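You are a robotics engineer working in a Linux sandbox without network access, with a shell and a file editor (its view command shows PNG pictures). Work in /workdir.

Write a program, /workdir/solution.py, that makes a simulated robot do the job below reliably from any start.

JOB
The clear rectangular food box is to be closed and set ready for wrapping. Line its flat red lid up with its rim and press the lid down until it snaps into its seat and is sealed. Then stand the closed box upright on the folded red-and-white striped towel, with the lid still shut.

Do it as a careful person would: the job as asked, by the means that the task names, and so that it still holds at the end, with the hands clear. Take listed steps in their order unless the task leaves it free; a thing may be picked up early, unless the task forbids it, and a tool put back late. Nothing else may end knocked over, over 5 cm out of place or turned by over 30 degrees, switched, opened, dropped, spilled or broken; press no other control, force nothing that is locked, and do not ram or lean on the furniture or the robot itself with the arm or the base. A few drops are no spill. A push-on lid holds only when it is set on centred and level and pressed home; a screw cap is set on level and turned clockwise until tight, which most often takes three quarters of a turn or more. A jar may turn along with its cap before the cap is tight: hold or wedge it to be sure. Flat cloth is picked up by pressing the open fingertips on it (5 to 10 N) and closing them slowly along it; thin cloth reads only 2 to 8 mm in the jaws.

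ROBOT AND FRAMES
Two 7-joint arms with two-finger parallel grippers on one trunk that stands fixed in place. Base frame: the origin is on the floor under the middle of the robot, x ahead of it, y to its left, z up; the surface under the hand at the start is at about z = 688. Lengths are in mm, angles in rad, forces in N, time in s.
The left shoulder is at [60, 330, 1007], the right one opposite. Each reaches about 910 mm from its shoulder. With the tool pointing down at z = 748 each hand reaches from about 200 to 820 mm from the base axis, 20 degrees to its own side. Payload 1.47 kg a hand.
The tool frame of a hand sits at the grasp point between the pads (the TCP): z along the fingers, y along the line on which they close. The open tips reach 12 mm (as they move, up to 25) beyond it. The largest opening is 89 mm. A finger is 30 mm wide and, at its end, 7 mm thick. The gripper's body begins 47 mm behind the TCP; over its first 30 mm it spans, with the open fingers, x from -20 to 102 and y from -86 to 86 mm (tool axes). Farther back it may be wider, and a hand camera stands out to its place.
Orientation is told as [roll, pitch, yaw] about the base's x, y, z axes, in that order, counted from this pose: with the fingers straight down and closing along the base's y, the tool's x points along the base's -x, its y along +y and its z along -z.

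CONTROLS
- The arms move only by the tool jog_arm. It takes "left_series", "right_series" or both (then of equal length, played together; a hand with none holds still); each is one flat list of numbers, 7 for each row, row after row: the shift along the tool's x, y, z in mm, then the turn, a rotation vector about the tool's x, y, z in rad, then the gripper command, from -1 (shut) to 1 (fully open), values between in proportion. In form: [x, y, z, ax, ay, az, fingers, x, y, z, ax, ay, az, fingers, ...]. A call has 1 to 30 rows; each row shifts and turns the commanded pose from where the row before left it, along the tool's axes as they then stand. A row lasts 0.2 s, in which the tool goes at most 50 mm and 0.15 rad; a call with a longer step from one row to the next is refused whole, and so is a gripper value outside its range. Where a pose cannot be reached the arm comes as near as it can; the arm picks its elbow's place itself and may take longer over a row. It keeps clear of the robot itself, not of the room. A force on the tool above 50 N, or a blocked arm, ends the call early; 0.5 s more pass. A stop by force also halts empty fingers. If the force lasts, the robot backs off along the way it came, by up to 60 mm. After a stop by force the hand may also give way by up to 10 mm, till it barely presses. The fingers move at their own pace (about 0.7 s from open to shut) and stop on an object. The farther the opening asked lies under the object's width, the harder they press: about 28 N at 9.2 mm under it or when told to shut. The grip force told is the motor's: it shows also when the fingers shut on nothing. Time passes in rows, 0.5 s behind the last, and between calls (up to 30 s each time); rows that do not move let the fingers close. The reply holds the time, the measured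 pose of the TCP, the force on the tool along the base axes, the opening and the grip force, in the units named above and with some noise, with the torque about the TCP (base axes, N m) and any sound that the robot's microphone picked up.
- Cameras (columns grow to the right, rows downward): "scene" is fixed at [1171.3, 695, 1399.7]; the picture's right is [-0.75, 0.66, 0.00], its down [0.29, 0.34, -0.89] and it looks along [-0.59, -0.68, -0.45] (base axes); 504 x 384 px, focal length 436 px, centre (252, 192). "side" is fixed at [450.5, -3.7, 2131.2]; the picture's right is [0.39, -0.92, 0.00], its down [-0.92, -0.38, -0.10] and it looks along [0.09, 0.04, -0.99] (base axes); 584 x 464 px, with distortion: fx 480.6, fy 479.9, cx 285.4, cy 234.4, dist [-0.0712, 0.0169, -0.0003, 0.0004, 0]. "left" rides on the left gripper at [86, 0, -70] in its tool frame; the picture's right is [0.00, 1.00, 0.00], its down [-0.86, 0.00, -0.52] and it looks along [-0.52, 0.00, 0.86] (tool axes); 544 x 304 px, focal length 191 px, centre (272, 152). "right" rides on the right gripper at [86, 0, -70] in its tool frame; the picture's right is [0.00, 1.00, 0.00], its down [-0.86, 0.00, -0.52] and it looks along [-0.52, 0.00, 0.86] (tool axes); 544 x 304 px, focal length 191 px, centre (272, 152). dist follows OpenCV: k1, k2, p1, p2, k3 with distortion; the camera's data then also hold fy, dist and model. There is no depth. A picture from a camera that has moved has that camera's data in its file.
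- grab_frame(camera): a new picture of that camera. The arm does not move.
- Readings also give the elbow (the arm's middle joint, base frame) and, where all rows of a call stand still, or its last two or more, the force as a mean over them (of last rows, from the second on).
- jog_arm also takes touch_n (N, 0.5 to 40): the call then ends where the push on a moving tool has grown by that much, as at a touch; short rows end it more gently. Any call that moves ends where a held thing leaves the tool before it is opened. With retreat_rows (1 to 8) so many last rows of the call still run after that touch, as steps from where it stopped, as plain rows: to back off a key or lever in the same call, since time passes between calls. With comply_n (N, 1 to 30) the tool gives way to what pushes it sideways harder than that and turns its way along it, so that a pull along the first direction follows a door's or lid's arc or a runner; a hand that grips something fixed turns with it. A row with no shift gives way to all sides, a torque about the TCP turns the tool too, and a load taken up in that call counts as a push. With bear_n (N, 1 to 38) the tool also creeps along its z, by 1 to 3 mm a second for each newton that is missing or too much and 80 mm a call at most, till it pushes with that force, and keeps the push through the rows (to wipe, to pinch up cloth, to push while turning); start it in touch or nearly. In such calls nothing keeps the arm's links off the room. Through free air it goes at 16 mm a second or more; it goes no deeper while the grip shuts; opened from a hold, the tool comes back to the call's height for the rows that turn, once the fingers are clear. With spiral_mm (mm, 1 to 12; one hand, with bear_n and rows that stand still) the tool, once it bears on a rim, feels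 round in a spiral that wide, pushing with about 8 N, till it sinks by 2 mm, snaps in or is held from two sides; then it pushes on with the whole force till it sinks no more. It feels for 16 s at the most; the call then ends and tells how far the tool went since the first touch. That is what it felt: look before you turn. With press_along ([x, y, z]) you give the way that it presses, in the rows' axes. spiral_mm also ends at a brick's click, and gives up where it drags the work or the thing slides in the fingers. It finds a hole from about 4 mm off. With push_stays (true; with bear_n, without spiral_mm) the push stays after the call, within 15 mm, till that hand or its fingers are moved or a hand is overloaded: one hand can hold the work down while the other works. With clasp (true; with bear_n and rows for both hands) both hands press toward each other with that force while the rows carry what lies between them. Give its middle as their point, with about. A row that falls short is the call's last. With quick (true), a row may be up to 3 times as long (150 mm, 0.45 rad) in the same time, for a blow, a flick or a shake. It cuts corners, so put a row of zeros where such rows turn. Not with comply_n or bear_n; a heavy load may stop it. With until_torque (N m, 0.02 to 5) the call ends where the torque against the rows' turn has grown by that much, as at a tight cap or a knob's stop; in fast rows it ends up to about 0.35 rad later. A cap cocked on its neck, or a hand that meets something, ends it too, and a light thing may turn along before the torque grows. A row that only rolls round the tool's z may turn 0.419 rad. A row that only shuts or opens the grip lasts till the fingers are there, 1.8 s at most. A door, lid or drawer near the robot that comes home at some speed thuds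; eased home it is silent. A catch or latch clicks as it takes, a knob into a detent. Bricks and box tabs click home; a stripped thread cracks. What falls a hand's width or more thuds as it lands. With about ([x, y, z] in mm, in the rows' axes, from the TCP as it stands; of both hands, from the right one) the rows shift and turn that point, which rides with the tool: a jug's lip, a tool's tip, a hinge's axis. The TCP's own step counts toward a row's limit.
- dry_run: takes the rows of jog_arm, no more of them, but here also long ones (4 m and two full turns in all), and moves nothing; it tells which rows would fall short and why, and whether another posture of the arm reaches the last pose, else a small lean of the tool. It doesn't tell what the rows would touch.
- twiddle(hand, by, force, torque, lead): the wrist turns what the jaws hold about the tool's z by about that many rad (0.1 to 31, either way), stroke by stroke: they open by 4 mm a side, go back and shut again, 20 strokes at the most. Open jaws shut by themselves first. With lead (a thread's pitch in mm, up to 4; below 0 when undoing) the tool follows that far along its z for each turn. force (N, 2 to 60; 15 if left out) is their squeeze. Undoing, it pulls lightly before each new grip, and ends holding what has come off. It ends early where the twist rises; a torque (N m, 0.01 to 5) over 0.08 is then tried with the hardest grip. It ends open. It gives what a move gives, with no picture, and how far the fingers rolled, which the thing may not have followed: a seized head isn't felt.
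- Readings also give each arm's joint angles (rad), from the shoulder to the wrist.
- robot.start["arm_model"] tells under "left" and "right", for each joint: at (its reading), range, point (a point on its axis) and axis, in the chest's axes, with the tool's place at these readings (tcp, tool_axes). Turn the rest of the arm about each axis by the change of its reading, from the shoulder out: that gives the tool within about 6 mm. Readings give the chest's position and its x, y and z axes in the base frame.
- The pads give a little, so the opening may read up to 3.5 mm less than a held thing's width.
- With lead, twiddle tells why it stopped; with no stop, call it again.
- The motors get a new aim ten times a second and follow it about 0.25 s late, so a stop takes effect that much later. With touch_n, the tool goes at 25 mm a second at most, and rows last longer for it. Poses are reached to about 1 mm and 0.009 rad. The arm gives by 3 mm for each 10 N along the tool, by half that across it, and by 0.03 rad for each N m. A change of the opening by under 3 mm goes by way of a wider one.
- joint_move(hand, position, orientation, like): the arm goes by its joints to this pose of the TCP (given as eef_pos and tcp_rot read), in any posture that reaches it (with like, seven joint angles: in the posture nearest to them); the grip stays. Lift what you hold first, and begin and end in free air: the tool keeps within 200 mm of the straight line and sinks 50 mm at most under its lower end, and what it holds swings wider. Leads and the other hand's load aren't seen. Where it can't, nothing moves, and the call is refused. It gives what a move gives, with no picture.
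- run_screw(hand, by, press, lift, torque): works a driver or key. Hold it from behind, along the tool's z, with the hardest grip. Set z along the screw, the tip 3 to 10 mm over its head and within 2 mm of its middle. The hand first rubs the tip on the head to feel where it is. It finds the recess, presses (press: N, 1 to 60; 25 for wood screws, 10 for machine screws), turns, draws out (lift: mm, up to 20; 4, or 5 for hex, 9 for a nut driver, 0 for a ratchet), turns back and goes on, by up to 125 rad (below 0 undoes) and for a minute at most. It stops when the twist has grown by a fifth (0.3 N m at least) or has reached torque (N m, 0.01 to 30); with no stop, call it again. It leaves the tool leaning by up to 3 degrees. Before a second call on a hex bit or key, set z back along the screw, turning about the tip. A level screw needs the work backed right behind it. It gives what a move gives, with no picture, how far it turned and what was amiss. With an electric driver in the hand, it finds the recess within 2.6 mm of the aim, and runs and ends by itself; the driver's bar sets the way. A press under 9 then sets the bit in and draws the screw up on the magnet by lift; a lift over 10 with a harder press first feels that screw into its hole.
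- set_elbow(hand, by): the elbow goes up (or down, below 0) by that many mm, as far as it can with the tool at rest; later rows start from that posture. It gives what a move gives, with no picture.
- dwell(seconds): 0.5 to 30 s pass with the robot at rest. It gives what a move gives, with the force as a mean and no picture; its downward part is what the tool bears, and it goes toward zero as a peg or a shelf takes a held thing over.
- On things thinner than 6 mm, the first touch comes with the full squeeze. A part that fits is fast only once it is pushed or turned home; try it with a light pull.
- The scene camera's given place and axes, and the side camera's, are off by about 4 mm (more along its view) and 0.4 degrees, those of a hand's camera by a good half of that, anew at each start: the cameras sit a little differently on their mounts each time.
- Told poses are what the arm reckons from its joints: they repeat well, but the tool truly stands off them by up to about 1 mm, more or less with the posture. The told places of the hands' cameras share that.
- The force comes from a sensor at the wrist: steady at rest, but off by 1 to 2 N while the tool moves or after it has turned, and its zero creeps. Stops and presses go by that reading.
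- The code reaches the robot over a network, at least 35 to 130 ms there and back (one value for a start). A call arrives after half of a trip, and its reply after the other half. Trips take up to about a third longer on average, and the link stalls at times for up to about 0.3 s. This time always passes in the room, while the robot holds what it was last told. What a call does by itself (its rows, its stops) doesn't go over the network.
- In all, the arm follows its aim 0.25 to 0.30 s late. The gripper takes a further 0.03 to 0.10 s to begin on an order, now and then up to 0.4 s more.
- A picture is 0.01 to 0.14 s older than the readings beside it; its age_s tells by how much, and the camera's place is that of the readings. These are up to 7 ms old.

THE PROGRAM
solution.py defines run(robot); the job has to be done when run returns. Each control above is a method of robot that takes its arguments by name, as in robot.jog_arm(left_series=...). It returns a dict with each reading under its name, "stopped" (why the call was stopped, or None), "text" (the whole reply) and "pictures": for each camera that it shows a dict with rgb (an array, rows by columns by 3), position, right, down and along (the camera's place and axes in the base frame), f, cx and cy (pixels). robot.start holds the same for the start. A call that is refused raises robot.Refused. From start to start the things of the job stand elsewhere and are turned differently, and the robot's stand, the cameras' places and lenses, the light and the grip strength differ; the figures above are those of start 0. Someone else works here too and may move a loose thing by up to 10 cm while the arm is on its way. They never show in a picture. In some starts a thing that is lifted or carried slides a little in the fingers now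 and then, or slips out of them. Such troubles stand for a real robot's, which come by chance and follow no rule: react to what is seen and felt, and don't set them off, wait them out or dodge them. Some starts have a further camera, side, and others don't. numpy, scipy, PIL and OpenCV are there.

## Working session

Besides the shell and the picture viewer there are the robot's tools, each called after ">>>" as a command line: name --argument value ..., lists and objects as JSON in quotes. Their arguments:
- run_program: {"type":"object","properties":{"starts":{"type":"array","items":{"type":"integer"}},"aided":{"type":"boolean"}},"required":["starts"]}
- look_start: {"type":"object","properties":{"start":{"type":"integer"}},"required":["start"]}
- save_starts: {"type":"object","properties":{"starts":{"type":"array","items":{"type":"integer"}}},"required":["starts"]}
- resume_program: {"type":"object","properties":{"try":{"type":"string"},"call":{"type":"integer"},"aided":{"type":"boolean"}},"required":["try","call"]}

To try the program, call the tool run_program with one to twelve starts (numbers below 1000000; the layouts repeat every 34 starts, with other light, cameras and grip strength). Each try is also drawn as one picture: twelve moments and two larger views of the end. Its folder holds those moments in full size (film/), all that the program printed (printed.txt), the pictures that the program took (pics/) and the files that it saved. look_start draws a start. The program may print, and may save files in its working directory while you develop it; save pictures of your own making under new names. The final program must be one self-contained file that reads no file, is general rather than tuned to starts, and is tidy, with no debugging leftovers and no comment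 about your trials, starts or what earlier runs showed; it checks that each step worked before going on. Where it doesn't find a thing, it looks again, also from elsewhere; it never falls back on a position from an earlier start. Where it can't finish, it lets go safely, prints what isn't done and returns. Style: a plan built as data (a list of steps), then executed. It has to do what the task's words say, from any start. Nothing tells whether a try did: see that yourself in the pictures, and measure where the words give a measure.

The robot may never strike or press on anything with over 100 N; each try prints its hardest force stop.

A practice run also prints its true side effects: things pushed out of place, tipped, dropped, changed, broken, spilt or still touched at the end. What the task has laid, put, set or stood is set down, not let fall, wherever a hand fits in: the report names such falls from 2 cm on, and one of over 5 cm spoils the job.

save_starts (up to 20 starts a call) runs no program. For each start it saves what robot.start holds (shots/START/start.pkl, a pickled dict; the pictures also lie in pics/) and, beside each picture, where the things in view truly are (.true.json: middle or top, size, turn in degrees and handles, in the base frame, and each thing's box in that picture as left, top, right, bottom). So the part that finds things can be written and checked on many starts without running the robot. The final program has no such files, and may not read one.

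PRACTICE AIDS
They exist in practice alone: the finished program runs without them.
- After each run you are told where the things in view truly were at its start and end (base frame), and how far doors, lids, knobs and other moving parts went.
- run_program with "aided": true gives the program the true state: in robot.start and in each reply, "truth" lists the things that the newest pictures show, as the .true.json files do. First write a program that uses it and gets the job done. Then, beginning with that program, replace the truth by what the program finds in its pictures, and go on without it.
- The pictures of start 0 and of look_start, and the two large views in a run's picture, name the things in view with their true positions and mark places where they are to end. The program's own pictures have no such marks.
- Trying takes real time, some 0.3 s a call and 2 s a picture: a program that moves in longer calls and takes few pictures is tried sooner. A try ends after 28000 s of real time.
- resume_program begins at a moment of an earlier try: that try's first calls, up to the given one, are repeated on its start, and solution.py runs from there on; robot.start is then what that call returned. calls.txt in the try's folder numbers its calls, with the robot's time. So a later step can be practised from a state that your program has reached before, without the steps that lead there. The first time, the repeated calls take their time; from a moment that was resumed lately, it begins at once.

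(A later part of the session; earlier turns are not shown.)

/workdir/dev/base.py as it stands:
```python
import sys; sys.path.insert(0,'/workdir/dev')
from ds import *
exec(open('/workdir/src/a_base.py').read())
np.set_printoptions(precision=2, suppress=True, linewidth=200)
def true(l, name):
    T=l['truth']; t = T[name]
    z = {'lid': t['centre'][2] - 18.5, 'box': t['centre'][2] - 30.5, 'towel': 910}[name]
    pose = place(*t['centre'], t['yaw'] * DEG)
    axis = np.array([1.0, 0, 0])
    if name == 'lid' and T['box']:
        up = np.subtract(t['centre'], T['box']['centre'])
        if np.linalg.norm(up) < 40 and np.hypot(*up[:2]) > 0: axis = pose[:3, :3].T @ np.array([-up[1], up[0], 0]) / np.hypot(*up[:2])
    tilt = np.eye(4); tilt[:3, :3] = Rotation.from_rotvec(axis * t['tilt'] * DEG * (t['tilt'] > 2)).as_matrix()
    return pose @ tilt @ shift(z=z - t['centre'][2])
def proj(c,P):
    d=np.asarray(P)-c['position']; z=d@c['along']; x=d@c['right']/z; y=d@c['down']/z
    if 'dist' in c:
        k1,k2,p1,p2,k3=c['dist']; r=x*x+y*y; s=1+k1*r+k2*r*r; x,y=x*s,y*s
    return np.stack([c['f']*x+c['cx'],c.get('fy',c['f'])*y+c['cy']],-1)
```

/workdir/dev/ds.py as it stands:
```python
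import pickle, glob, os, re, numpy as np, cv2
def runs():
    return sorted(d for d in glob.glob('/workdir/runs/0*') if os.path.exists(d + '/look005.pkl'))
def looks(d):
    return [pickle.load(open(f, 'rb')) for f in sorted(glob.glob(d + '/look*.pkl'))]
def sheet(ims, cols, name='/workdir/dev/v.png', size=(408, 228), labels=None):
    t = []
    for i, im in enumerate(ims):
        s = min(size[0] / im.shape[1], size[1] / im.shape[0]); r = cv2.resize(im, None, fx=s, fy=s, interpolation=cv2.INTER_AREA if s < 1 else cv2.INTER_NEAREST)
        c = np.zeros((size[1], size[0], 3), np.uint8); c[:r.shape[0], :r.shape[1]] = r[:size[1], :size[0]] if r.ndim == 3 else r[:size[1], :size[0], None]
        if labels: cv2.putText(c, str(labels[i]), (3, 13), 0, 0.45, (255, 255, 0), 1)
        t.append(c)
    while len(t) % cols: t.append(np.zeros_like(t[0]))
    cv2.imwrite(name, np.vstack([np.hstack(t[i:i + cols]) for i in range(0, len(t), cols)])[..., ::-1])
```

```bash
cd /workdir; python dev/clear.py '035_*' | cut -c1-220; grep -c "heard" runs/035_*/log.txt | tr '\n' ' '; echo; n=$(grep -n "slipped too far" runs/035_start49/log.txt | cut -d: -f1); sed -n "$((n-32)),\$p" runs/035_start49/log.txt | grep -v "truth \[\]\|grab \|look " | cut -c1-210 | head -130
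```

```text
035_start113 [(42, '54 seat_lid>carry_lid>hold_lid>clasp'), (52, '115 stand_box>lower_box>move'), (52, '117 finish>let_go>rise>move')]
035_start47 [(77, '15 slide_box>pinch_rim>fingers'), (96, '20 inspect_box>inspect>travel>move'), (112, '42 seat_lid>carry_lid>hold_lid>clasp')]
035_start48 [(90, '41 seat_lid>carry_lid>hold_lid>clasp'), (91, '56 press_lid>leave_lid>move'), (92, '13 slide_box>pinch_rim>feel')]
035_start49 [(97, '10 slide_box>pinch_rim>travel>move'), (97, '12 let_go>rise>move'), (109, '57 seat_lid>carry_lid>hold_lid>clasp')]
035_start50 [(110, '44 seat_lid>carry_lid>hold_lid>clasp'), (127, '28 lift_lid>clasp_lid>move'), (132, '61 press_lid>leave_lid>move')]
035_start51 [(52, '33 slide_box>pinch_rim>fingers'), (88, '75 press_lid'), (90, '61 seat_lid>carry_lid>hold_lid>clasp')]
035_start52 [(118, '57 press_lid'), (123, '72 take_box>feel'), (126, '15 slide_box>pinch_rim>fingers')]
035_start53 [(142, '47 lift_lid>clasp_lid>feel'), (150, '60 seat_lid>carry_lid>hold_lid>clasp'), (152, '75 press_lid')]
035_start68 [(65, '13 slide_box>pinch_rim>feel'), (100, '41 seat_lid>carry_lid>hold_lid>clasp'), (109, '56 press_lid>leave_lid>move')]
035_start71 [(83, '8 inspect_box>inspect>travel>move'), (87, '111 stand_box>lower_box>fingers'), (93, '13 slide_box>pinch_rim>feel')]
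035_start72 [(0, '78 seat_lid>carry_lid>hold_lid>clasp'), (44, '73 ferry_lid>carry_lid>hold_lid>clasp'), (56, '88 press_lid>touch_lid>travel>move')]
035_start79 [(22, '58 seat_lid>spread_hands>move'), (58, '64 press_lid>touch_lid>travel>move'), (63, '49 ferry_lid>carry_lid>hold_lid>clasp')]
runs/035_start113/log.txt:1 runs/035_start47/log.txt:1 runs/035_start48/log.txt:1 runs/035_start49/log.txt:3 runs/035_start50/log.txt:1 runs/035_start51/log.txt:1 runs/035_start52/log.txt:1 runs/035_start53/log.txt:1 runs/035_start68/log.txt:1 runs/035_start71/log.txt:1 runs/035_start72/log.txt:1 runs/035_start79/log.txt:1 
##             lid   at [ 606.7 -135.1  949. ] yaw 102.2 tilt 0.1 q [1.]  ERR [ 0.6 -0.1 -1.5] yaw 0.2 (tilt 0.0)
##  148.4 s  stand the box on the towel
91 t=150.4 jog_arm stand_box>move {'left_series': 2}
      left  p [594.7, -78.0, 966.5] r [-0.1, 67.0, 101.9] F [0.0, 0.1, -0.5] T [-0.03, 0.01, -0.03] w 79.2 g 28 q [0.4, 0.41, 0.08, 1.84, 1.63, 0.78, -2.14]
      truth [('food b', [606.0, -131.0, 956.0], -78.0, 13), ('lid', [607.0, -137.0, 984.0], -78.0, 13)]
##             lid   at [ 606.4 -132.9  964.5] yaw -77.8 tilt 13.7 q [1.]  ERR [ 0.3 -0.2 -1.5] yaw 0.2 (tilt 13.0)
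##             towel at [788.  200.  908.8] yaw 73.6 tilt 0.0 q [2.33 2.33]  ERR [ 2.   4.  -0.7] yaw -1.4 (tilt 0.0)
97 t=153.0 jog_arm stand_box>move {'left_series': 4}
      left  p [542.3, -11.5, 998.4] r [0.0, 66.8, 102.0] F [0.1, -0.1, -1.2] T [0.05, 0.01, 0.0] w 78.8 g 28 q [0.33, 0.13, 0.05, 2.13, 1.59, 0.87, -2.14]
      truth [('food b', [553.0, -63.0, 987.0], -78.0, 16), ('lid', [555.0, -71.0, 1015.0], -78.0, 16)]
##             lid   at [554.  -66.1 995.8] yaw -78.0 tilt 15.9 q [1.]  ERR [-0.1 -0.1 -1.4] yaw 0.0 (tilt 16.0)
##             towel at [788.  200.  908.8] yaw 73.6 tilt 0.0 q [2.47 2.47]  ERR [ 2.   4.  -0.7] yaw -1.4 (tilt 0.0)
103 t=156.5 jog_arm stand_box>move {'left_series': 6}
      left  p [651.4, 119.0, 1001.4] r [-0.2, 67.2, 109.6] F [0.1, 0.0, -1.0] T [0.05, 0.02, -0.01] w 80.5 g 28 q [0.15, 0.3, -0.09, 1.9, 1.48, 1.03, -2.09]
      truth [('food b', [665.0, 75.0, 974.0], -73.0, 31), ('lid', [671.0, 61.0, 999.0], -73.0, 31)]
##             lid   at [667.7  69.5 981.8] yaw -72.2 tilt 31.6 q [1.]  ERR [ 0.3 -0.5 -1.4] yaw 0.8 (tilt 31.0)
##           setback: the box has slipped too far in the jaws
105 t=163.4 jog_arm let_go>lower_box>feel {'left_series': 30, 'touch_n': 8}
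      left  p [652.2, 118.2, 945.5] r [0.3, 67.7, 110.0] F [0.1, 0.1, 4.8] T [-0.12, 0.13, 0.01] w 79.9 g 27 q [0.13, 0.4, -0.07, 1.92, 1.56, 1.03, -2.22]
      truth [('food b', [672.0, 60.0, 941.0], -72.0, 1), ('lid', [671.0, 59.0, 972.0], -72.0, 1)]
      | heard: pop
106 t=165.2 jog_arm let_go>lower_box>feel {'left_series': 8, 'touch_n': 8}
      left  p [652.8, 118.6, 943.5] r [-0.2, 67.9, 109.5] F [0.7, -0.3, 1.0] T [-0.08, -0.1, 0.01] w 79.9 g 27 q [0.13, 0.4, -0.06, 1.92, 1.56, 1.03, -2.23]
      truth [('food b', [672.0, 60.0, 940.0], -72.0, 0), ('lid', [672.0, 60.0, 971.0], -72.0, 0)]
      | stopped in row 6 (left hand): the force on the tool changed by as much as was asked; the commanded pose now lies on the row's line, as far along as the tool got
107 t=166.5 jog_arm let_go>lower_box>fingers {'left_series': 2}
      left  p [651.9, 117.9, 943.3] r [-0.3, 67.3, 109.4] F [0.1, -0.1, -0.1] T [-0.03, 0.02, -0.01] w 88.7 g 0 q [0.13, 0.4, -0.07, 1.92, 1.55, 1.02, -2.22]
      truth [('food b', [672.0, 60.0, 940.0], -72.0, 0), ('lid', [672.0, 60.0, 971.0], -72.0, 0)]
108 t=168.6 jog_arm let_go>lower_box>move {'left_series': 7}
      left  p [634.9, 165.5, 944.6] r [-0.3, 67.3, 109.4] F [0.0, -0.2, -0.1] T [0.0, 0.01, 0.01] w 88.7 g 0 q [0.06, 0.34, -0.1, 1.99, 1.5, 1.1, -2.25]
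      truth [('food b', [672.0, 60.0, 940.0], -72.0, 0), ('lid', [672.0, 60.0, 971.0], -72.0, 0)]
109 t=169.9 jog_arm let_go>lower_box>move {'left_series': 3}
      left  p [631.9, 173.2, 988.3] r [-0.3, 67.2, 109.5] F [0.1, -0.5, 0.0] T [0.03, 0.01, -0.01] w 88.7 g 0 q [0.06, 0.26, -0.12, 1.99, 1.44, 1.12, -2.16]
      truth [('food b', [672.0, 60.0, 940.0], -72.0, 0), ('lid', [672.0, 60.0, 971.0], -72.0, 0)]
##             lid   at [672.3  59.8 951. ] yaw 107.9 tilt 0.5 q [1.]  ERR [ 0.3 -0.4 -1.5] yaw -0.1 (tilt 0.0)
111 t=171.2 jog_arm let_go>rise>move {'left_series': 2}
      left  p [632.3, 173.6, 1060.6] r [-0.3, 67.2, 109.4] F [0.0, -0.1, -0.2] T [-0.02, 0.01, 0.01] w 88.7 g 0 q [0.06, 0.16, -0.12, 1.93, 1.36, 1.15, -1.99]
      truth [('food b', [672.0, 60.0, 940.0], -72.0, 0), ('lid', [672.0, 60.0, 971.0], -72.0, 0)]
112 t=172.1 jog_arm let_go>park>rise>move {'left_series': 1}
      left  p [632.5, 173.4, 1090.3] r [-0.2, 67.2, 109.5] F [0.2, -0.2, -0.2] T [-0.03, 0.02, -0.01] w 88.7 g 0 q [0.06, 0.13, -0.12, 1.89, 1.32, 1.17, -1.92]
      truth [('food b', [672.0, 60.0, 940.0], -72.0, 0), ('lid', [672.0, 60.0, 971.0], -72.0, 0)]
113 t=178.0 joint_move let_go>park>swing {'hand': 'left'}
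      left  p [389.7, 330.0, 1236.7] r [0.1, 50.1, 180.0] F [-1.0, 0.7, 0.6] T [-0.09, -0.01, -0.09] w 88.7 g 0 q [-1.03, -0.7, 0.32, 1.93, -2.36, -1.2, 2.4]
      truth [('food b', [672.0, 60.0, 940.0], -72.0, 0)]
##  178.0 s  find the lid, the box and the towel
114 t=182.5 jog_arm survey>travel>move {'left_series': 18, 'right_series': 18}
      left  p [389.4, 329.7, 1236.5] r [0.1, 49.9, 180.0] F [-0.8, 0.8, 0.7] T [-0.1, 0.02, -0.09] w 88.7 g 0 q [0.17, -1.06, -0.08, 2.44, -0.18, 0.9, 0.14]
      right p [390.2, -330.3, 1237.3] r [-0.4, 49.9, 179.8] F [-0.2, -1.1, 0.7] T [0.05, 0.03, 0.17] w 88.7 g 0 q [0.04, -1.06, -0.02, 2.44, -0.04, 0.89, 0.03]
      truth [('food b', [672.0, 60.0, 940.0], -72.0, 0)]
##             lid   at [672.4  61.5 950.4] yaw 107.7 tilt 1.2 q [1.   0.87 0.98 1.  ]  ERR [ 0.   1.4 -2.1] yaw -0.3 (tilt 0.0)
##             towel at [788.  200.  910.7] yaw 73.6 tilt 0.0 q [2.5  2.55]  ERR [2.  4.  1.2] yaw -1.4 (tilt 0.0)
119 t=187.7 jog_arm inspect_lid>inspect>travel>move {'left_series': 12}
      left  p [619.3, 87.0, 1057.9] r [0.0, 18.8, 156.7] F [-0.4, 0.2, 1.2] T [-0.03, 0.02, -0.02] w 88.7 g 0 q [0.36, 0.19, 0.06, 1.65, -0.02, 0.97, 0.01]
      truth [('food b', [672.0, 60.0, 940.0], -72.0, 0), ('lid', [672.0, 60.0, 971.0], -72.0, 0)]
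##             lid   at [671.5  61.3 950. ] yaw 107.8 tilt 0.2 q [0.97]  ERR [-0.4  1.3 -2.5] yaw -0.2 (tilt 0.0)
##  187.7 s  press the lid home
121 t=190.6 jog_arm press_lid>touch_lid>travel>move {'left_series': 6}
      left  p [677.6, 57.6, 1050.5] r [-0.2, 20.2, 156.1] F [-0.3, 0.2, 1.1] T [-0.04, 0.02, -0.01] w 0.0 g 22 q [0.37, 0.42, 0.06, 1.36, -0.04, 1.0, 0.02]
      truth [('food b', [672.0, 60.0, 940.0], -72.0, 0), ('lid', [672.0, 60.0, 971.0], -72.0, 0)]
##             lid   at [672.1  61.1 950.7] yaw 108.2 tilt 0.2 q [0.83]  ERR [ 0.2  1.2 -1.8] yaw 0.2 (tilt 0.0)
123 t=191.9 jog_arm press_lid>touch_lid>move {'left_series': 2}
      left  p [677.2, 59.3, 1014.1] r [-0.2, 20.1, 156.1] F [-0.2, 0.2, 1.5] T [-0.03, 0.06, -0.02] w 0.0 g 22 q [0.37, 0.42, 0.06, 1.46, -0.04, 0.9, 0.02]
      truth [('food b', [672.0, 60.0, 940.0], -72.0, 0), ('lid', [672.0, 60.0, 971.0], -72.0, 0)]
124 t=194.8 jog_arm press_lid>touch_lid>feel {'left_series': 16, 'touch_n': 2}
      left  p [677.3, 58.8, 1002.0] r [0.3, 20.0, 156.3] F [0.0, 0.3, 0.6] T [-0.02, 0.03, -0.01] w 0.0 g 22 q [0.36, 0.43, 0.06, 1.48, -0.03, 0.88, 0.01]
      truth [('food b', [672.0, 60.0, 940.0], -72.0, 0), ('lid', [672.0, 60.0, 971.0], -72.0, 0)]
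      | stopped in row 11 (left hand): the force on the tool changed by as much as was asked; the commanded pose now lies on the row's line, as far along as the tool got
125 t=197.0 jog_arm press_lid {'left_series': 8, 'bear_n': 20, 'press_along': [-0.3420201433256687, -0.0, 0.9396926207859084]}
      left  p [678.3, 58.4, 1000.5] r [0.3, 21.0, 156.3] F [-4.4, 2.2, 19.4] T [0.08, 0.22, -0.01] w 0.0 g 22 q [0.36, 0.43, 0.06, 1.51, -0.03, 0.84, 0.01]
      truth [('food b', [673.0, 59.0, 940.0], -72.0, 0), ('lid', [674.0, 59.0, 969.0], -72.0, 0)]
      | heard: snap
126 t=198.3 jog_arm press_lid>leave_lid>move {'left_series': 3}
      left  p [677.6, 58.7, 1030.9] r [0.1, 19.9, 156.2] F [-0.2, 0.0, -0.4] T [-0.01, -0.03, 0.0] w 0.0 g 23 q [0.36, 0.42, 0.06, 1.41, -0.03, 0.96, 0.02]
      truth [('food b', [673.0, 60.0, 940.0], -72.0, 0), ('lid', [673.0, 60.0, 969.0], -72.0, 0)]
127 t=199.3 jog_arm press_lid>leave_lid>move {'left_series': 1}
      left  p [678.8, 58.0, 1051.2] r [0.3, 20.9, 156.3] F [-0.2, 0.0, -0.1] T [-0.01, -0.03, -0.01] w 0.0 g 22 q [0.36, 0.41, 0.07, 1.38, -0.03, 0.98, 0.01]
      truth [('food b', [673.0, 60.0, 940.0], -72.0, 0), ('lid', [673.0, 60.0, 969.0], -72.0, 0)]
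##             lid   at [672.7  60.7 949.1] yaw 108.0 tilt 0.5 q [0.83]  ERR [-0.2  0.7 -1.4] yaw 0.0 (tilt 0.0)
##  199.3 s  pick up the closed box
129 t=200.5 jog_arm take_box>park>rise>move {'left_series': 1}
      left  p [678.9, 57.4, 1087.3] r [0.3, 20.7, 156.3] F [0.4, 0.1, -0.5] T [-0.02, 0.02, -0.04] w 0.0 g 22 q [0.36, 0.43, 0.07, 1.26, -0.03, 1.1, 0.01]
      truth [('food b', [673.0, 60.0, 940.0], -72.0, 0), ('lid', [673.0, 60.0, 969.0], -72.0, 0)]
130 t=204.3 jog_arm take_box>park>travel>move {'left_series': 12}
      left  p [389.2, 330.2, 1236.4] r [0.3, 50.4, -179.9] F [-0.8, 0.0, -0.5] T [0.0, -0.13, -0.01] w 0.0 g 22 q [0.15, -1.07, -0.07, 2.44, -0.16, 0.89, 0.13]
      truth [('food b', [673.0, 60.0, 940.0], -72.0, 0)]
##             towel at [780.  192.  908.8] yaw 73.6 tilt 0.0 q [2.58 2.56]  ERR [-6.  -4.  -0.7] yaw -1.4 (tilt 0.0)
135 t=209.1 joint_move take_box>swing {'hand': 'left'}
      left  p [633.2, 180.7, 1092.8] r [0.1, 66.9, 108.3] F [0.0, -0.4, -1.4] T [-0.13, -0.06, 0.02] w 0.0 g 22 q [-0.03, 0.15, -0.06, 1.86, 1.29, 1.21, -1.91]
      truth [('food b', [673.0, 60.0, 940.0], -72.0, 0), ('lid', [673.0, 60.0, 969.0], -72.0, 0)]
##             lid   at [673.2  60.  950.1] yaw 107.8 tilt 0.5 q [0.87]  ERR [ 0.3 -0.2 -0.4] yaw -0.2 (tilt 0.0)
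137 t=215.4 jog_arm take_box>feel {'left_series': 27, 'touch_n': 6}
      left  p [633.6, 180.3, 962.7] r [0.0, 66.9, 107.6] F [0.1, -0.2, 0.1] T [0.02, 0.02, 0.0] w 88.7 g 0 q [-0.04, 0.33, -0.03, 1.96, 1.41, 1.14, -2.2]
      truth [('food b', [673.0, 60.0, 940.0], -72.0, 0), ('lid', [673.0, 60.0, 969.0], -72.0, 0)]
##             lid   at [673.   59.7 949.2] yaw 107.9 tilt 0.6 q [1.]  ERR [ 0.2 -0.4 -1.3] yaw -0.1 (tilt 0.0)
139 t=216.7 jog_arm take_box>move {'left_series': 2}
      left  p [637.8, 168.5, 957.8] r [-0.6, 67.3, 107.5] F [0.2, 0.1, 0.3] T [0.03, 0.02, -0.03] w 88.7 g 0 q [-0.03, 0.34, -0.02, 1.96, 1.44, 1.12, -2.22]
      truth [('food b', [673.0, 60.0, 940.0], -72.0, 0), ('lid', [673.0, 60.0, 969.0], -72.0, 0)]
140 t=219.6 jog_arm take_box>feel {'left_series': 13, 'touch_n': 3}
      left  p [649.8, 130.3, 939.8] r [0.0, 66.9, 108.1] F [0.1, -0.1, -0.1] T [-0.02, 0.0, -0.01] w 88.7 g 0 q [0.02, 0.41, 0.02, 1.91, 1.48, 1.04, -2.22]
      truth [('food b', [673.0, 60.0, 940.0], -72.0, 0), ('lid', [673.0, 60.0, 969.0], -72.0, 0)]
      | stopped in row 11 (left hand): the force on the tool changed by as much as was asked; the commanded pose now lies on the row's line, as far along as the tool got
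##           setback: a finger met something on its way round the box
141 t=221.1 jog_arm let_go>move {'left_series': 4}
      left  p [633.0, 183.0, 962.4] r [0.1, 66.9, 108.1] F [0.2, -0.1, -0.2] T [-0.02, 0.01, -0.02] w 88.7 g 0 q [-0.05, 0.32, -0.03, 1.97, 1.41, 1.14, -2.2]
      truth [('food b', [673.0, 60.0, 940.0], -72.0, 0), ('lid', [673.0, 60.0, 969.0], -72.0, 0)]
142 t=222.3 jog_arm let_go>rise>move {'left_series': 3}
      left  p [632.8, 183.0, 1059.1] r [0.2, 66.8, 108.2] F [0.0, -0.2, 0.1] T [0.01, 0.01, 0.0] w 88.7 g 0 q [-0.05, 0.18, -0.04, 1.9, 1.31, 1.19, -1.98]
      truth [('food b', [673.0, 60.0, 940.0], -72.0, 0), ('lid', [673.0, 60.0, 969.0], -72.0, 0)]
143 t=223.2 jog_arm let_go>park>rise>move {'left_series': 1}
      left  p [633.3, 182.9, 1089.4] r [0.3, 66.8, 108.3] F [0.0, -0.2, 0.4] T [0.07, 0.01, 0.01] w 88.7 g 0 q [-0.05, 0.16, -0.04, 1.86, 1.29, 1.21, -1.92]
      truth [('food b', [673.0, 60.0, 940.0], -72.0, 0), ('lid', [673.0, 60.0, 969.0], -72.0, 0)]
144 t=229.0 joint_move let_go>park>swing {'hand': 'left'}
      left  p [389.8, 329.8, 1237.3] r [0.2, 50.1, 179.9] F [-0.6, 0.6, 0.5] T [-0.08, 0.01, -0.07] w 88.7 g 0 q [-1.02, -0.7, 0.31, 1.93, -2.36, -1.2, 2.4]
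      truth [('food b', [673.0, 60.0, 940.0], -72.0, 0)]
##  229.0 s  find the lid, the box and the towel
145 t=233.4 jog_arm survey>travel>move {'left_series': 18, 'right_series': 18}
      left  p [389.9, 329.9, 1236.8] r [-0.5, 50.0, 179.6] F [-0.9, 0.4, 0.3] T [-0.07, -0.05, -0.07] w 88.7 g 0 q [0.17, -1.06, -0.08, 2.44, -0.18, 0.9, 0.14]
      right p [390.3, -330.2, 1237.3] r [-0.4, 49.9, 179.8] F [-0.2, -1.0, 0.7] T [0.05, 0.03, 0.16] w 88.7 g 0 q [0.04, -1.06, -0.02, 2.44, -0.04, 0.89, 0.03]
      truth [('food b', [673.0, 60.0, 940.0], -72.0, 0)]
##             lid   at [673.1  61.8 949.8] yaw 107.6 tilt 1.3 q [1.   0.87 0.98 1.  ]  ERR [-0.2  1.5 -0.7] yaw -0.4 (tilt 0.0)
##             towel at [788.  200.  909.3] yaw 73.6 tilt 0.0 q [2.53 2.6 ]  ERR [ 1.   4.  -0.2] yaw -2.4 (tilt 0.0)
150 t=238.0 jog_arm inspect_lid>inspect>travel>move {'left_series': 12}
      left  p [620.3, 86.0, 1055.8] r [0.4, 19.0, 156.8] F [-0.2, 0.4, 1.2] T [-0.06, 0.03, -0.03] w 88.7 g 0 q [0.35, 0.2, 0.06, 1.66, -0.01, 0.96, 0.01]
      truth [('food b', [673.0, 60.0, 940.0], -72.0, 0), ('lid', [673.0, 60.0, 969.0], -72.0, 0)]
##             lid   at [672.4  60.9 949. ] yaw 107.9 tilt 0.0 q [0.97]  ERR [-0.6  0.9 -1.5] yaw -0.1 (tilt 0.0)
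##  238.0 s  pick up the closed box
152 t=239.3 jog_arm take_box>park>rise>move {'left_series': 1}
      left  p [620.2, 85.9, 1089.6] r [0.4, 19.0, 156.8] F [-0.3, 0.2, 1.4] T [-0.03, 0.02, -0.01] w 88.7 g 0 q [0.35, 0.2, 0.06, 1.56, -0.01, 1.06, 0.01]
      truth [('food b', [673.0, 60.0, 940.0], -72.0, 0), ('lid', [673.0, 60.0, 969.0], -72.0, 0)]
153 t=242.6 jog_arm take_box>park>travel>move {'left_series': 12}
```

```bash
cd /workdir; grep -v "towel at\|look " runs/035_start72/notes.txt | cut -c1-150 | head -42; grep -A4 "^7[3-9] t=\|^8[0-2] t=" runs/035_start72/log.txt | grep -v "^--\|grab\|##" | cut -c1-200; grep "box   at" runs/035_start79/notes.txt | cut -c1-150
```

```text
   0.0 s  find the lid, the box and the towel
            lid   at [331.9 302.4 908.4] yaw 89.6 tilt 0.7 q [1.   0.11 1.   0.92]  ERR [ 2.1  2.4 -1.1] yaw -0.4 (tilt 0.0)
            box   at [549.7 253.  908.4] yaw 28.1 tilt 0.0 q 1.83  ERR [ 1.7  2.  -1.1] yaw 0.1 (tilt 0.0)
            lid   at [330.1 301.  911.5] yaw 89.5 tilt 1.9 q [1.]  ERR [0.  1.6 2. ] yaw -0.5 (tilt 0.0)
  12.3 s  slide the box to where both arms reach
            box   at [547.3 250.7 911.1] yaw 28.0 tilt 0.0 q 0.94  ERR [-0.7 -0.3  1.6] yaw 0.0 (tilt 0.0)
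            box   at [548.8 252.5 910.8] yaw 27.7 tilt 0.0 q 0.89  ERR [0.8 1.5 1.3] yaw -0.3 (tilt 0.0)
            box   at [547.9 251.7 910.6] yaw 28.1 tilt 0.0 q 0.86  ERR [-0.1  0.7  1.1] yaw 0.1 (tilt 0.0)
            box   at [454.9 270.4 910.9] yaw 90.4 tilt 0.0 q 0.98  ERR [-1.1  0.4  1.4] yaw 0.4 (tilt 0.0)
  39.2 s  pick up the lid
            lid   at [329.1 300.  909.5] yaw 89.5 tilt 1.6 q [1. 1.]  ERR [-0.4 -0.  -0. ] yaw -0.5 (tilt 0.0)
            lid   at [329.  300.1 908.9] yaw 89.6 tilt 0.9 q [1. 1.]  ERR [-0.7  0.1 -0.6] yaw -0.4 (tilt 0.0)
            lid   at [329.2 300.1 908.9] yaw 89.7 tilt 0.3 q [0.84 0.91]  ERR [-0.7  0.1 -0.6] yaw -0.3 (tilt 0.0)
  54.3 s  line the lid up with the rim
            box   at [462.7 357.4 908.9] yaw 105.1 tilt 0.0 q 0.24  ERR [-13.3  -1.6  -0.6] yaw 16.1 (tilt 0.0)
          setback: the box is not to be seen
  80.2 s  find the lid, the box and the towel
            lid   at [329.1 302.4 910.4] yaw 88.4 tilt 0.8 q [1.   0.11 1.   0.92]  ERR [0.4 2.3 0.9] yaw -0.6 (tilt 0.0)
            box   at [475.8 361.2 908.7] yaw 89.7 tilt 0.0 q 1.93  ERR [-0.2  2.2 -0.8] yaw 0.7 (tilt 0.0)
            lid   at [327.6 301.6 911. ] yaw 88.5 tilt 2.1 q [1.]  ERR [-1.5  2.3  1.5] yaw -0.5 (tilt 0.0)
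  85.9 s  slide the box to where both arms reach
            box   at [475.  359.5 910.8] yaw 88.7 tilt 0.0 q 1.0  ERR [-1.   0.5  1.3] yaw -0.3 (tilt 0.0)
  88.0 s  pick up the lid
            lid   at [327.4 300.8 909.9] yaw 88.6 tilt 1.9 q [1.   0.96]  ERR [-1.   0.8  0.4] yaw -0.4 (tilt 0.0)
            lid   at [328.8 300.9 909.5] yaw 88.5 tilt 0.9 q [1.   0.96]  ERR [ 0.1  0.9 -0. ] yaw -0.5 (tilt 0.0)
            lid   at [328.7 301.1 909.2] yaw 88.6 tilt 0.1 q [0.83 0.96]  ERR [-0.2  1.1 -0.3] yaw -0.4 (tilt 0.0)
 103.5 s  line the lid up with the rim
            box   at [474.7 359.3 909.3] yaw 89.2 tilt 0.0 q 1.06  ERR [-1.3  0.3 -0.2] yaw 0.2 (tilt 0.0)
            lid   at [428.4 360.3 983.4] yaw 88.9 tilt 0.9 q [0.78 0.74]  ERR [-0.9 -0.7 -0.1] yaw -0.1 (tilt 0.0)
            lid   at [458.1 364.7 951.6] yaw 86.5 tilt 1.0 q [1.   0.92]  ERR [-1.2 -0.4 -0.9] yaw -0.5 (tilt 0.0)
 131.9 s  press the lid home
            lid   at [458.4 364.7 951.4] yaw 85.9 tilt 0.9 q [0.97]  ERR [-0.9 -0.4 -1.1] yaw -1.1 (tilt 0.0)
            lid   at [459.6 365.1 949.9] yaw 86.2 tilt 0.5 q [0.96]  ERR [-0.6  0.  -0.6] yaw -0.8 (tilt 0.0)
 148.0 s  pick up the closed box
            lid   at [461.1 366.7 950.7] yaw 86.7 tilt 0.3 q [0.88]  ERR [1.2 1.8 0.2] yaw -0.3 (tilt 0.0)
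            lid   at [461.1 365.9 950.7] yaw 86.6 tilt 1.2 q [0.9]  ERR [1.5 0.8 0.2] yaw -0.4 (tilt 0.0)
            lid   at [461.  365.2 950.4] yaw 86.4 tilt 0.3 q [0.92]  ERR [ 1.1  0.2 -0.1] yaw -0.6 (tilt 0.0)
            lid   at [461.1 365.5 950.7] yaw 86.8 tilt 0.3 q [0.91]  ERR [0.2 0.6 0.2] yaw -0.2 (tilt 0.0)
 168.5 s  stand the box on the towel
            lid   at [461.1 365.8 981.4] yaw 86.8 tilt 0.5 q [0.93]  ERR [ 0.3 -0.2 -0.1] yaw -0.2 (tilt 0.0)
            lid   at [381.9 325.9 982. ] yaw 86.8 tilt 0.3 q [0.93]  ERR [-0.1 -0.1 -0.5] yaw -0.2 (tilt 0.0)
            lid   at [374.3 463.2 981.2] yaw 94.2 tilt 0.3 q [0.97]  ERR [ 0.3  0.3 -0.3] yaw 0.2 (tilt 0.0)
73 t=109.1 jog_arm ferry_lid>carry_lid>hold_lid>clasp {'left_series': 11, 'right_series': 11, 'clasp': True, 'bear_n': 15}
      left  p [432.9, 462.4, 1015.1] r [12.4, -7.6, 177.5] F [0.4, 14.0, -0.1] T [0.23, -0.06, 0.0] w 0.0 g 16 q [0.04, -0.11, -0.44, 1.99, 0.09, 1.46, -0.44]
      right p [421.0, 260.2, 1013.8] r [-13.9, 23.7, 172.8] F [-1.0, -14.4, -0.2] T [-0.16, -0.02, -0.03] w 0.0 g 17 q [0.49, 0.65, 0.91, 1.36, -0.94, 1.12, 1.61]
      truth [('food b', [476.0, 359.0, 940.0], 89.0, 0), ('lid', [429.0, 361.0, 1002.0], -91.0, 0)]
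76 t=112.1 jog_arm seat_lid>carry_lid>hold_lid>clasp {'left_series': 9, 'right_series': 9, 'clasp': True, 'bear_n': 15}
      left  p [478.8, 450.7, 1022.2] r [7.5, -8.1, 178.3] F [0.6, 15.0, 1.3] T [0.22, -0.02, 0.0] w 0.0 g 16 q [0.08, 0.0, -0.4, 1.85, 0.08, 1.46, -0.36]
      right p [467.7, 249.3, 1001.0] r [-19.3, 23.1, 170.8] F [-0.7, -14.9, -1.8] T [-0.24, 0.01, -0.03] w 0.0 g 17 q [0.38, 0.66, 0.89, 1.42, -0.94, 0.95, 1.59]
      truth [('food b', [476.0, 359.0, 940.0], 89.0, 0), ('lid', [475.0, 351.0, 999.0], -91.0, 6)]
77 t=116.9 jog_arm seat_lid>carry_lid>hold_lid>clasp {'left_series': 21, 'right_series': 21, 'clasp': True, 'bear_n': 15}
      left  p [479.0, 472.3, 998.4] r [12.4, -7.4, 177.8] F [0.0, 14.2, -0.2] T [0.21, -0.09, -0.05] w 0.0 g 16 q [0.02, 0.06, -0.44, 1.86, 0.17, 1.44, -0.48]
      right p [467.5, 269.8, 998.5] r [-14.0, 23.7, 173.1] F [-0.7, -14.2, -0.2] T [-0.2, -0.01, -0.04] w 0.0 g 17 q [0.54, 0.76, 0.84, 1.21, -0.96, 1.11, 1.52]
      truth [('food b', [475.0, 370.0, 940.0], 89.0, 0), ('lid', [475.0, 371.0, 986.0], -91.0, 1)]
78 t=122.2 jog_arm seat_lid>carry_lid>hold_lid>clasp {'left_series': 23, 'right_series': 23, 'clasp': True, 'bear_n': 15}
      left  p [474.0, 472.7, 990.6] r [13.6, -15.8, 177.2] F [1.2, 14.3, -0.3] T [0.28, 0.05, -0.06] w 0.0 g 16 q [0.01, 0.18, -0.44, 1.74, 0.16, 1.59, -0.48]
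      right p [462.7, 270.2, 994.6] r [-12.1, 16.0, 173.8] F [-0.9, -14.6, 0.0] T [-0.22, -0.03, -0.02] w 0.0 g 17 q [0.56, 0.83, 0.86, 1.08, -0.84, 1.22, 1.43]
      truth [('food b', [467.0, 371.0, 940.0], 89.0, 0), ('lid', [468.0, 371.0, 980.0], -91.0, 8)]
79 t=126.0 jog_arm seat_lid>carry_lid>hold_lid>clasp {'left_series': 16, 'right_series': 16, 'clasp': True, 'bear_n': 15}
      left  p [464.8, 467.6, 988.0] r [13.0, -7.8, 177.8] F [0.4, 15.2, 0.4] T [0.22, -0.01, -0.06] w 0.0 g 15 q [0.02, 0.02, -0.43, 1.93, 0.16, 1.41, -0.48]
      right p [453.9, 265.5, 983.1] r [-13.8, 23.5, 173.2] F [-0.7, -15.1, -0.6] T [-0.23, -0.02, -0.05] w 0.0 g 18 q [0.52, 0.72, 0.82, 1.31, -0.94, 1.06, 1.57]
      truth [('food b', [461.0, 366.0, 940.0], 89.0, 0), ('lid', [461.0, 366.0, 973.0], -91.0, 1)]
80 t=128.1 jog_arm seat_lid>carry_lid>hold_lid>clasp {'left_series': 7, 'right_series': 7, 'clasp': True, 'bear_n': 15}
      left  p [464.5, 467.0, 985.1] r [12.3, -7.6, 178.0] F [0.5, 14.6, -0.2] T [0.23, 0.02, -0.07] w 0.0 g 16 q [0.02, 0.02, -0.43, 1.95, 0.15, 1.39, -0.47]
      right p [453.8, 265.0, 983.4] r [-13.8, 23.5, 173.2] F [-0.7, -15.0, -0.3] T [-0.2, -0.02, -0.03] w 0.0 g 17 q [0.52, 0.72, 0.82, 1.31, -0.94, 1.06, 1.57]
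      truth [('food b', [461.0, 366.0, 940.0], 89.0, 0), ('lid', [461.0, 366.0, 972.0], -91.0, 0)]
81 t=129.5 jog_arm seat_lid>spread_hands>move {'left_series': 4, 'right_series': 4}
      left  p [467.3, 472.2, 984.2] r [12.7, -7.7, 177.0] F [-0.1, -0.1, 0.1] T [0.01, -0.02, 0.0] w 0.0 g 15 q [0.01, 0.04, -0.43, 1.92, 0.16, 1.4, -0.5]
      right p [447.4, 258.4, 986.1] r [-14.9, 23.6, 173.4] F [-0.2, 0.0, 0.1] T [-0.01, -0.02, -0.02] w 0.0 g 18 q [0.48, 0.68, 0.84, 1.38, -0.93, 1.02, 1.58]
      truth [('food b', [459.0, 365.0, 940.0], 87.0, 0), ('lid', [459.0, 365.0, 971.0], -93.0, 0)]
82 t=130.7 jog_arm seat_lid>spread_hands>move {'left_series': 3, 'right_series': 3}
      left  p [464.4, 480.9, 984.2] r [12.4, -7.3, 178.0] F [-0.3, -0.2, -0.2] T [0.03, -0.05, 0.0] w 0.0 g 16 q [0.0, 0.03, -0.44, 1.93, 0.15, 1.4, -0.5]
      right p [453.5, 250.9, 982.8] r [-14.1, 23.5, 173.3] F [0.0, 0.0, 0.0] T [0.0, 0.01, 0.0] w 0.0 g 17 q [0.47, 0.67, 0.83, 1.39, -0.93, 1.02, 1.57]
      truth [('food b', [459.0, 365.0, 940.0], 87.0, 0), ('lid', [459.0, 365.0, 971.0], -93.0, 0)]
83 t=131.9 jog_arm seat_lid>spread_hands>move {'left_series': 3, 'right_series': 3}
            box   at [607.2 324.4 908.9] yaw 144.9 tilt 0.0 q 1.8  ERR [ 0.2 -0.6 -0.6] yaw -0.1 (tilt 0.0)
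            box   at [607.3 325.2 910.7] yaw 144.8 tilt 0.0 q 1.0  ERR [0.3 0.2 1.2] yaw -0.2 (tilt 0.0)
            box   at [679.4 359.  910.4] yaw 143.4 tilt 0.0 q 0.63  ERR [-0.6 -0.   0.9] yaw -0.6 (tilt 0.0)
            box   at [680.2 358.1 909.2] yaw 143.2 tilt 0.0 q 1.56  ERR [ 0.2 -0.9 -0.3] yaw -0.8 (tilt 0.0)
            box   at [679.8 358.7 910.9] yaw 143.5 tilt 0.0 q 1.0  ERR [-0.2 -0.3  1.4] yaw -0.5 (tilt 0.0)
            box   at [679.4 359.1 910.7] yaw 143.3 tilt 0.0 q 0.84  ERR [-0.6  0.1  1.2] yaw -0.7 (tilt 0.0)
            box   at [679.2 359.1 910.4] yaw 143.7 tilt 0.0 q 0.68  ERR [-0.8  0.1  0.9] yaw -0.3 (tilt 0.0)
            box   at [458.1 323.8 910.7] yaw 83.4 tilt 0.0 q 1.0  ERR [ 0.1 -0.2  1.2] yaw 0.4 (tilt 0.0)
            box   at [457.8 323.9 909.6] yaw 83.1 tilt 0.0 q 1.08  ERR [-0.2 -0.1  0.1] yaw 0.1 (tilt 0.0)
```

View /workdir/runs/035_start72/film.png

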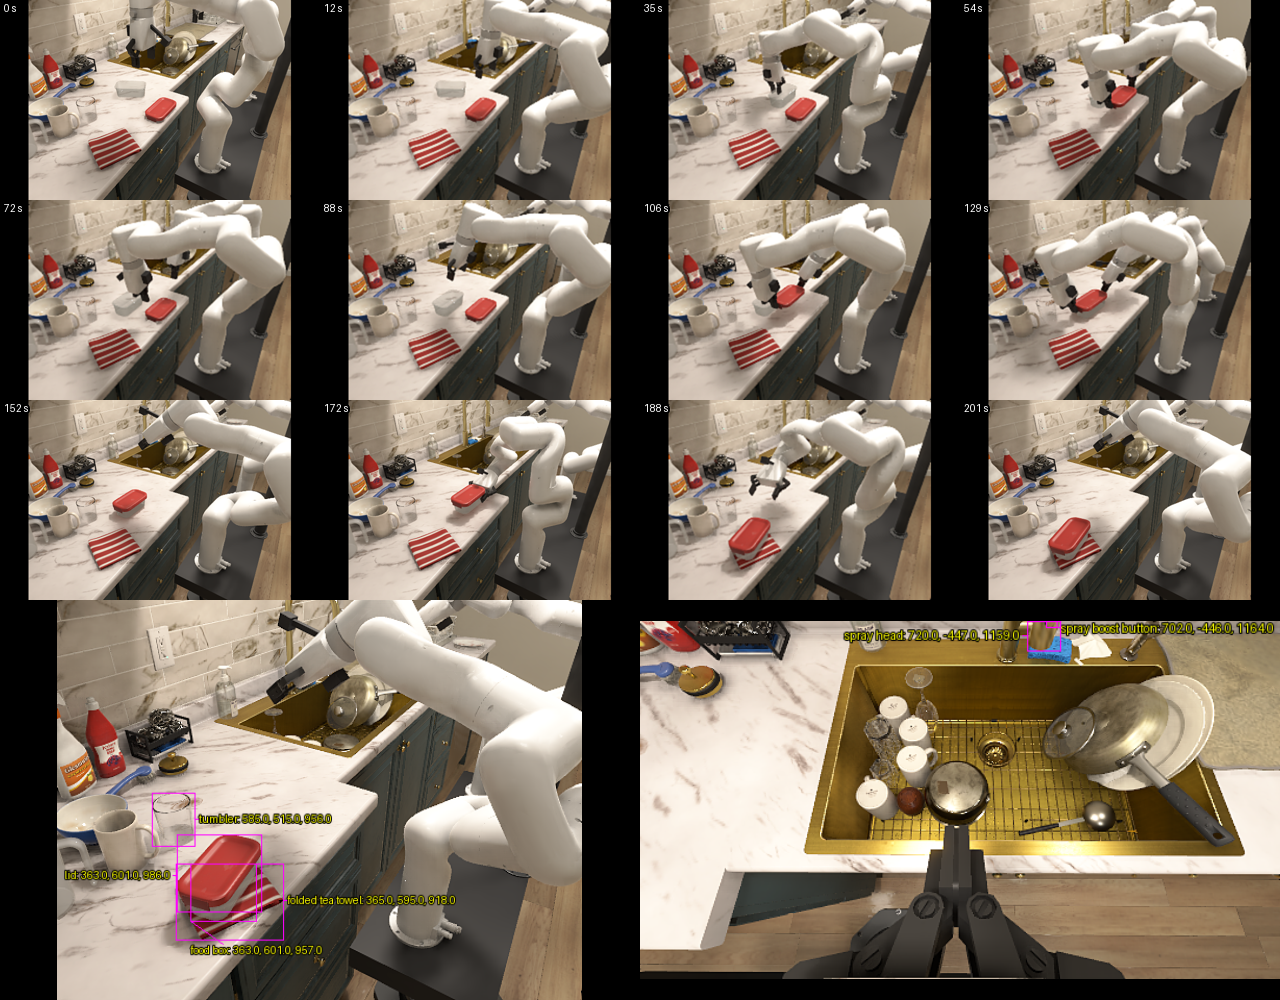

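```bash
cd /workdir; cat dev/base.py; cat dev/p1.py
```

```text
import sys; sys.path.insert(0,'/workdir/dev')
from ds import *
exec(open('/workdir/src/a_base.py').read())
np.set_printoptions(precision=2, suppress=True, linewidth=200)
def true(l, name):
    T=l['truth']; t = T[name]
    z = {'lid': t['centre'][2] - 18.5, 'box': t['centre'][2] - 30.5, 'towel': 910}[name]
    pose = place(*t['centre'], t['yaw'] * DEG)
    axis = np.array([1.0, 0, 0])
    if name == 'lid' and T['box']:
        up = np.subtract(t['centre'], T['box']['centre'])
        if np.linalg.norm(up) < 40 and np.hypot(*up[:2]) > 0: axis = pose[:3, :3].T @ np.array([-up[1], up[0], 0]) / np.hypot(*up[:2])
    tilt = np.eye(4); tilt[:3, :3] = Rotation.from_rotvec(axis * t['tilt'] * DEG * (t['tilt'] > 2)).as_matrix()
    return pose @ tilt @ shift(z=z - t['centre'][2])
def proj(c,P):
    d=np.asarray(P)-c['position']; z=d@c['along']; x=d@c['right']/z; y=d@c['down']/z
    if 'dist' in c:
        k1,k2,p1,p2,k3=c['dist']; r=x*x+y*y; s=1+k1*r+k2*r*r; x,y=x*s,y*s
    return np.stack([c['f']*x+c['cx'],c.get('fy',c['f'])*y+c['cy']],-1)
import pickle, json, glob, time, sys
for f in ('a_base','c_arms','d_plan'): exec(open(f'/workdir/src/{f}.py').read())
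np.set_printoptions(precision=2, suppress=True, linewidth=170)
def truth(i):
    th={}
    for f in glob.glob(f'/workdir/shots/{i}/pics/*.true.json'):
        for t in json.load(open(f))['things']: th[t['name']]=t
    return {k:place(*th[n]['centre'][:2],910,th[n]['yaw']*DEG) for k,n in (('box','food box'),('lid','lid'),('towel','folded tea towel'))}, th
class Rb: pass
def rig(i):
    r=Rb(); r.start=pickle.load(open(f'/workdir/shots/{i}/start.pkl','rb')); return Rig(r)
def pp(T): return '(%.0f,%.0f,%.0f°)'%(T[0,3],T[1,3],yaw_of(T)/DEG)
if __name__=='__main__':
  for i in range(20):
    g=rig(i); w,th=truth(i); t=time.time(); ch=g.chains
    W=work_place(ch,w['box'],w['lid'],w['towel']); t1=time.time()-t
    le,c1=plan_clasp(ch,w['lid'],W[None]); sw,c2=plan_carry(ch,W[None],w['towel'],w['lid'])
    hand,tk,cr,path=plan_slide(ch,w['box'],W,w['lid'])
    F=np.linalg.inv(leftward(w['lid']))@W
    print(i,'box',pp(w['box']),'W',pp(W),'s,n %.0f %.0f'%(F[0,3],-F[1,3]),'clasp',[round(le[h][0]/DEG) for h in HANDS],c1.round(),'carry',sw/DEG,c2.round(),'slide',hand,at(tk).round(),'lean %.0f'%(math.acos(-tk[2,2])/DEG),len(path),'t %.1f %.1f'%(t1,time.time()-t))
```

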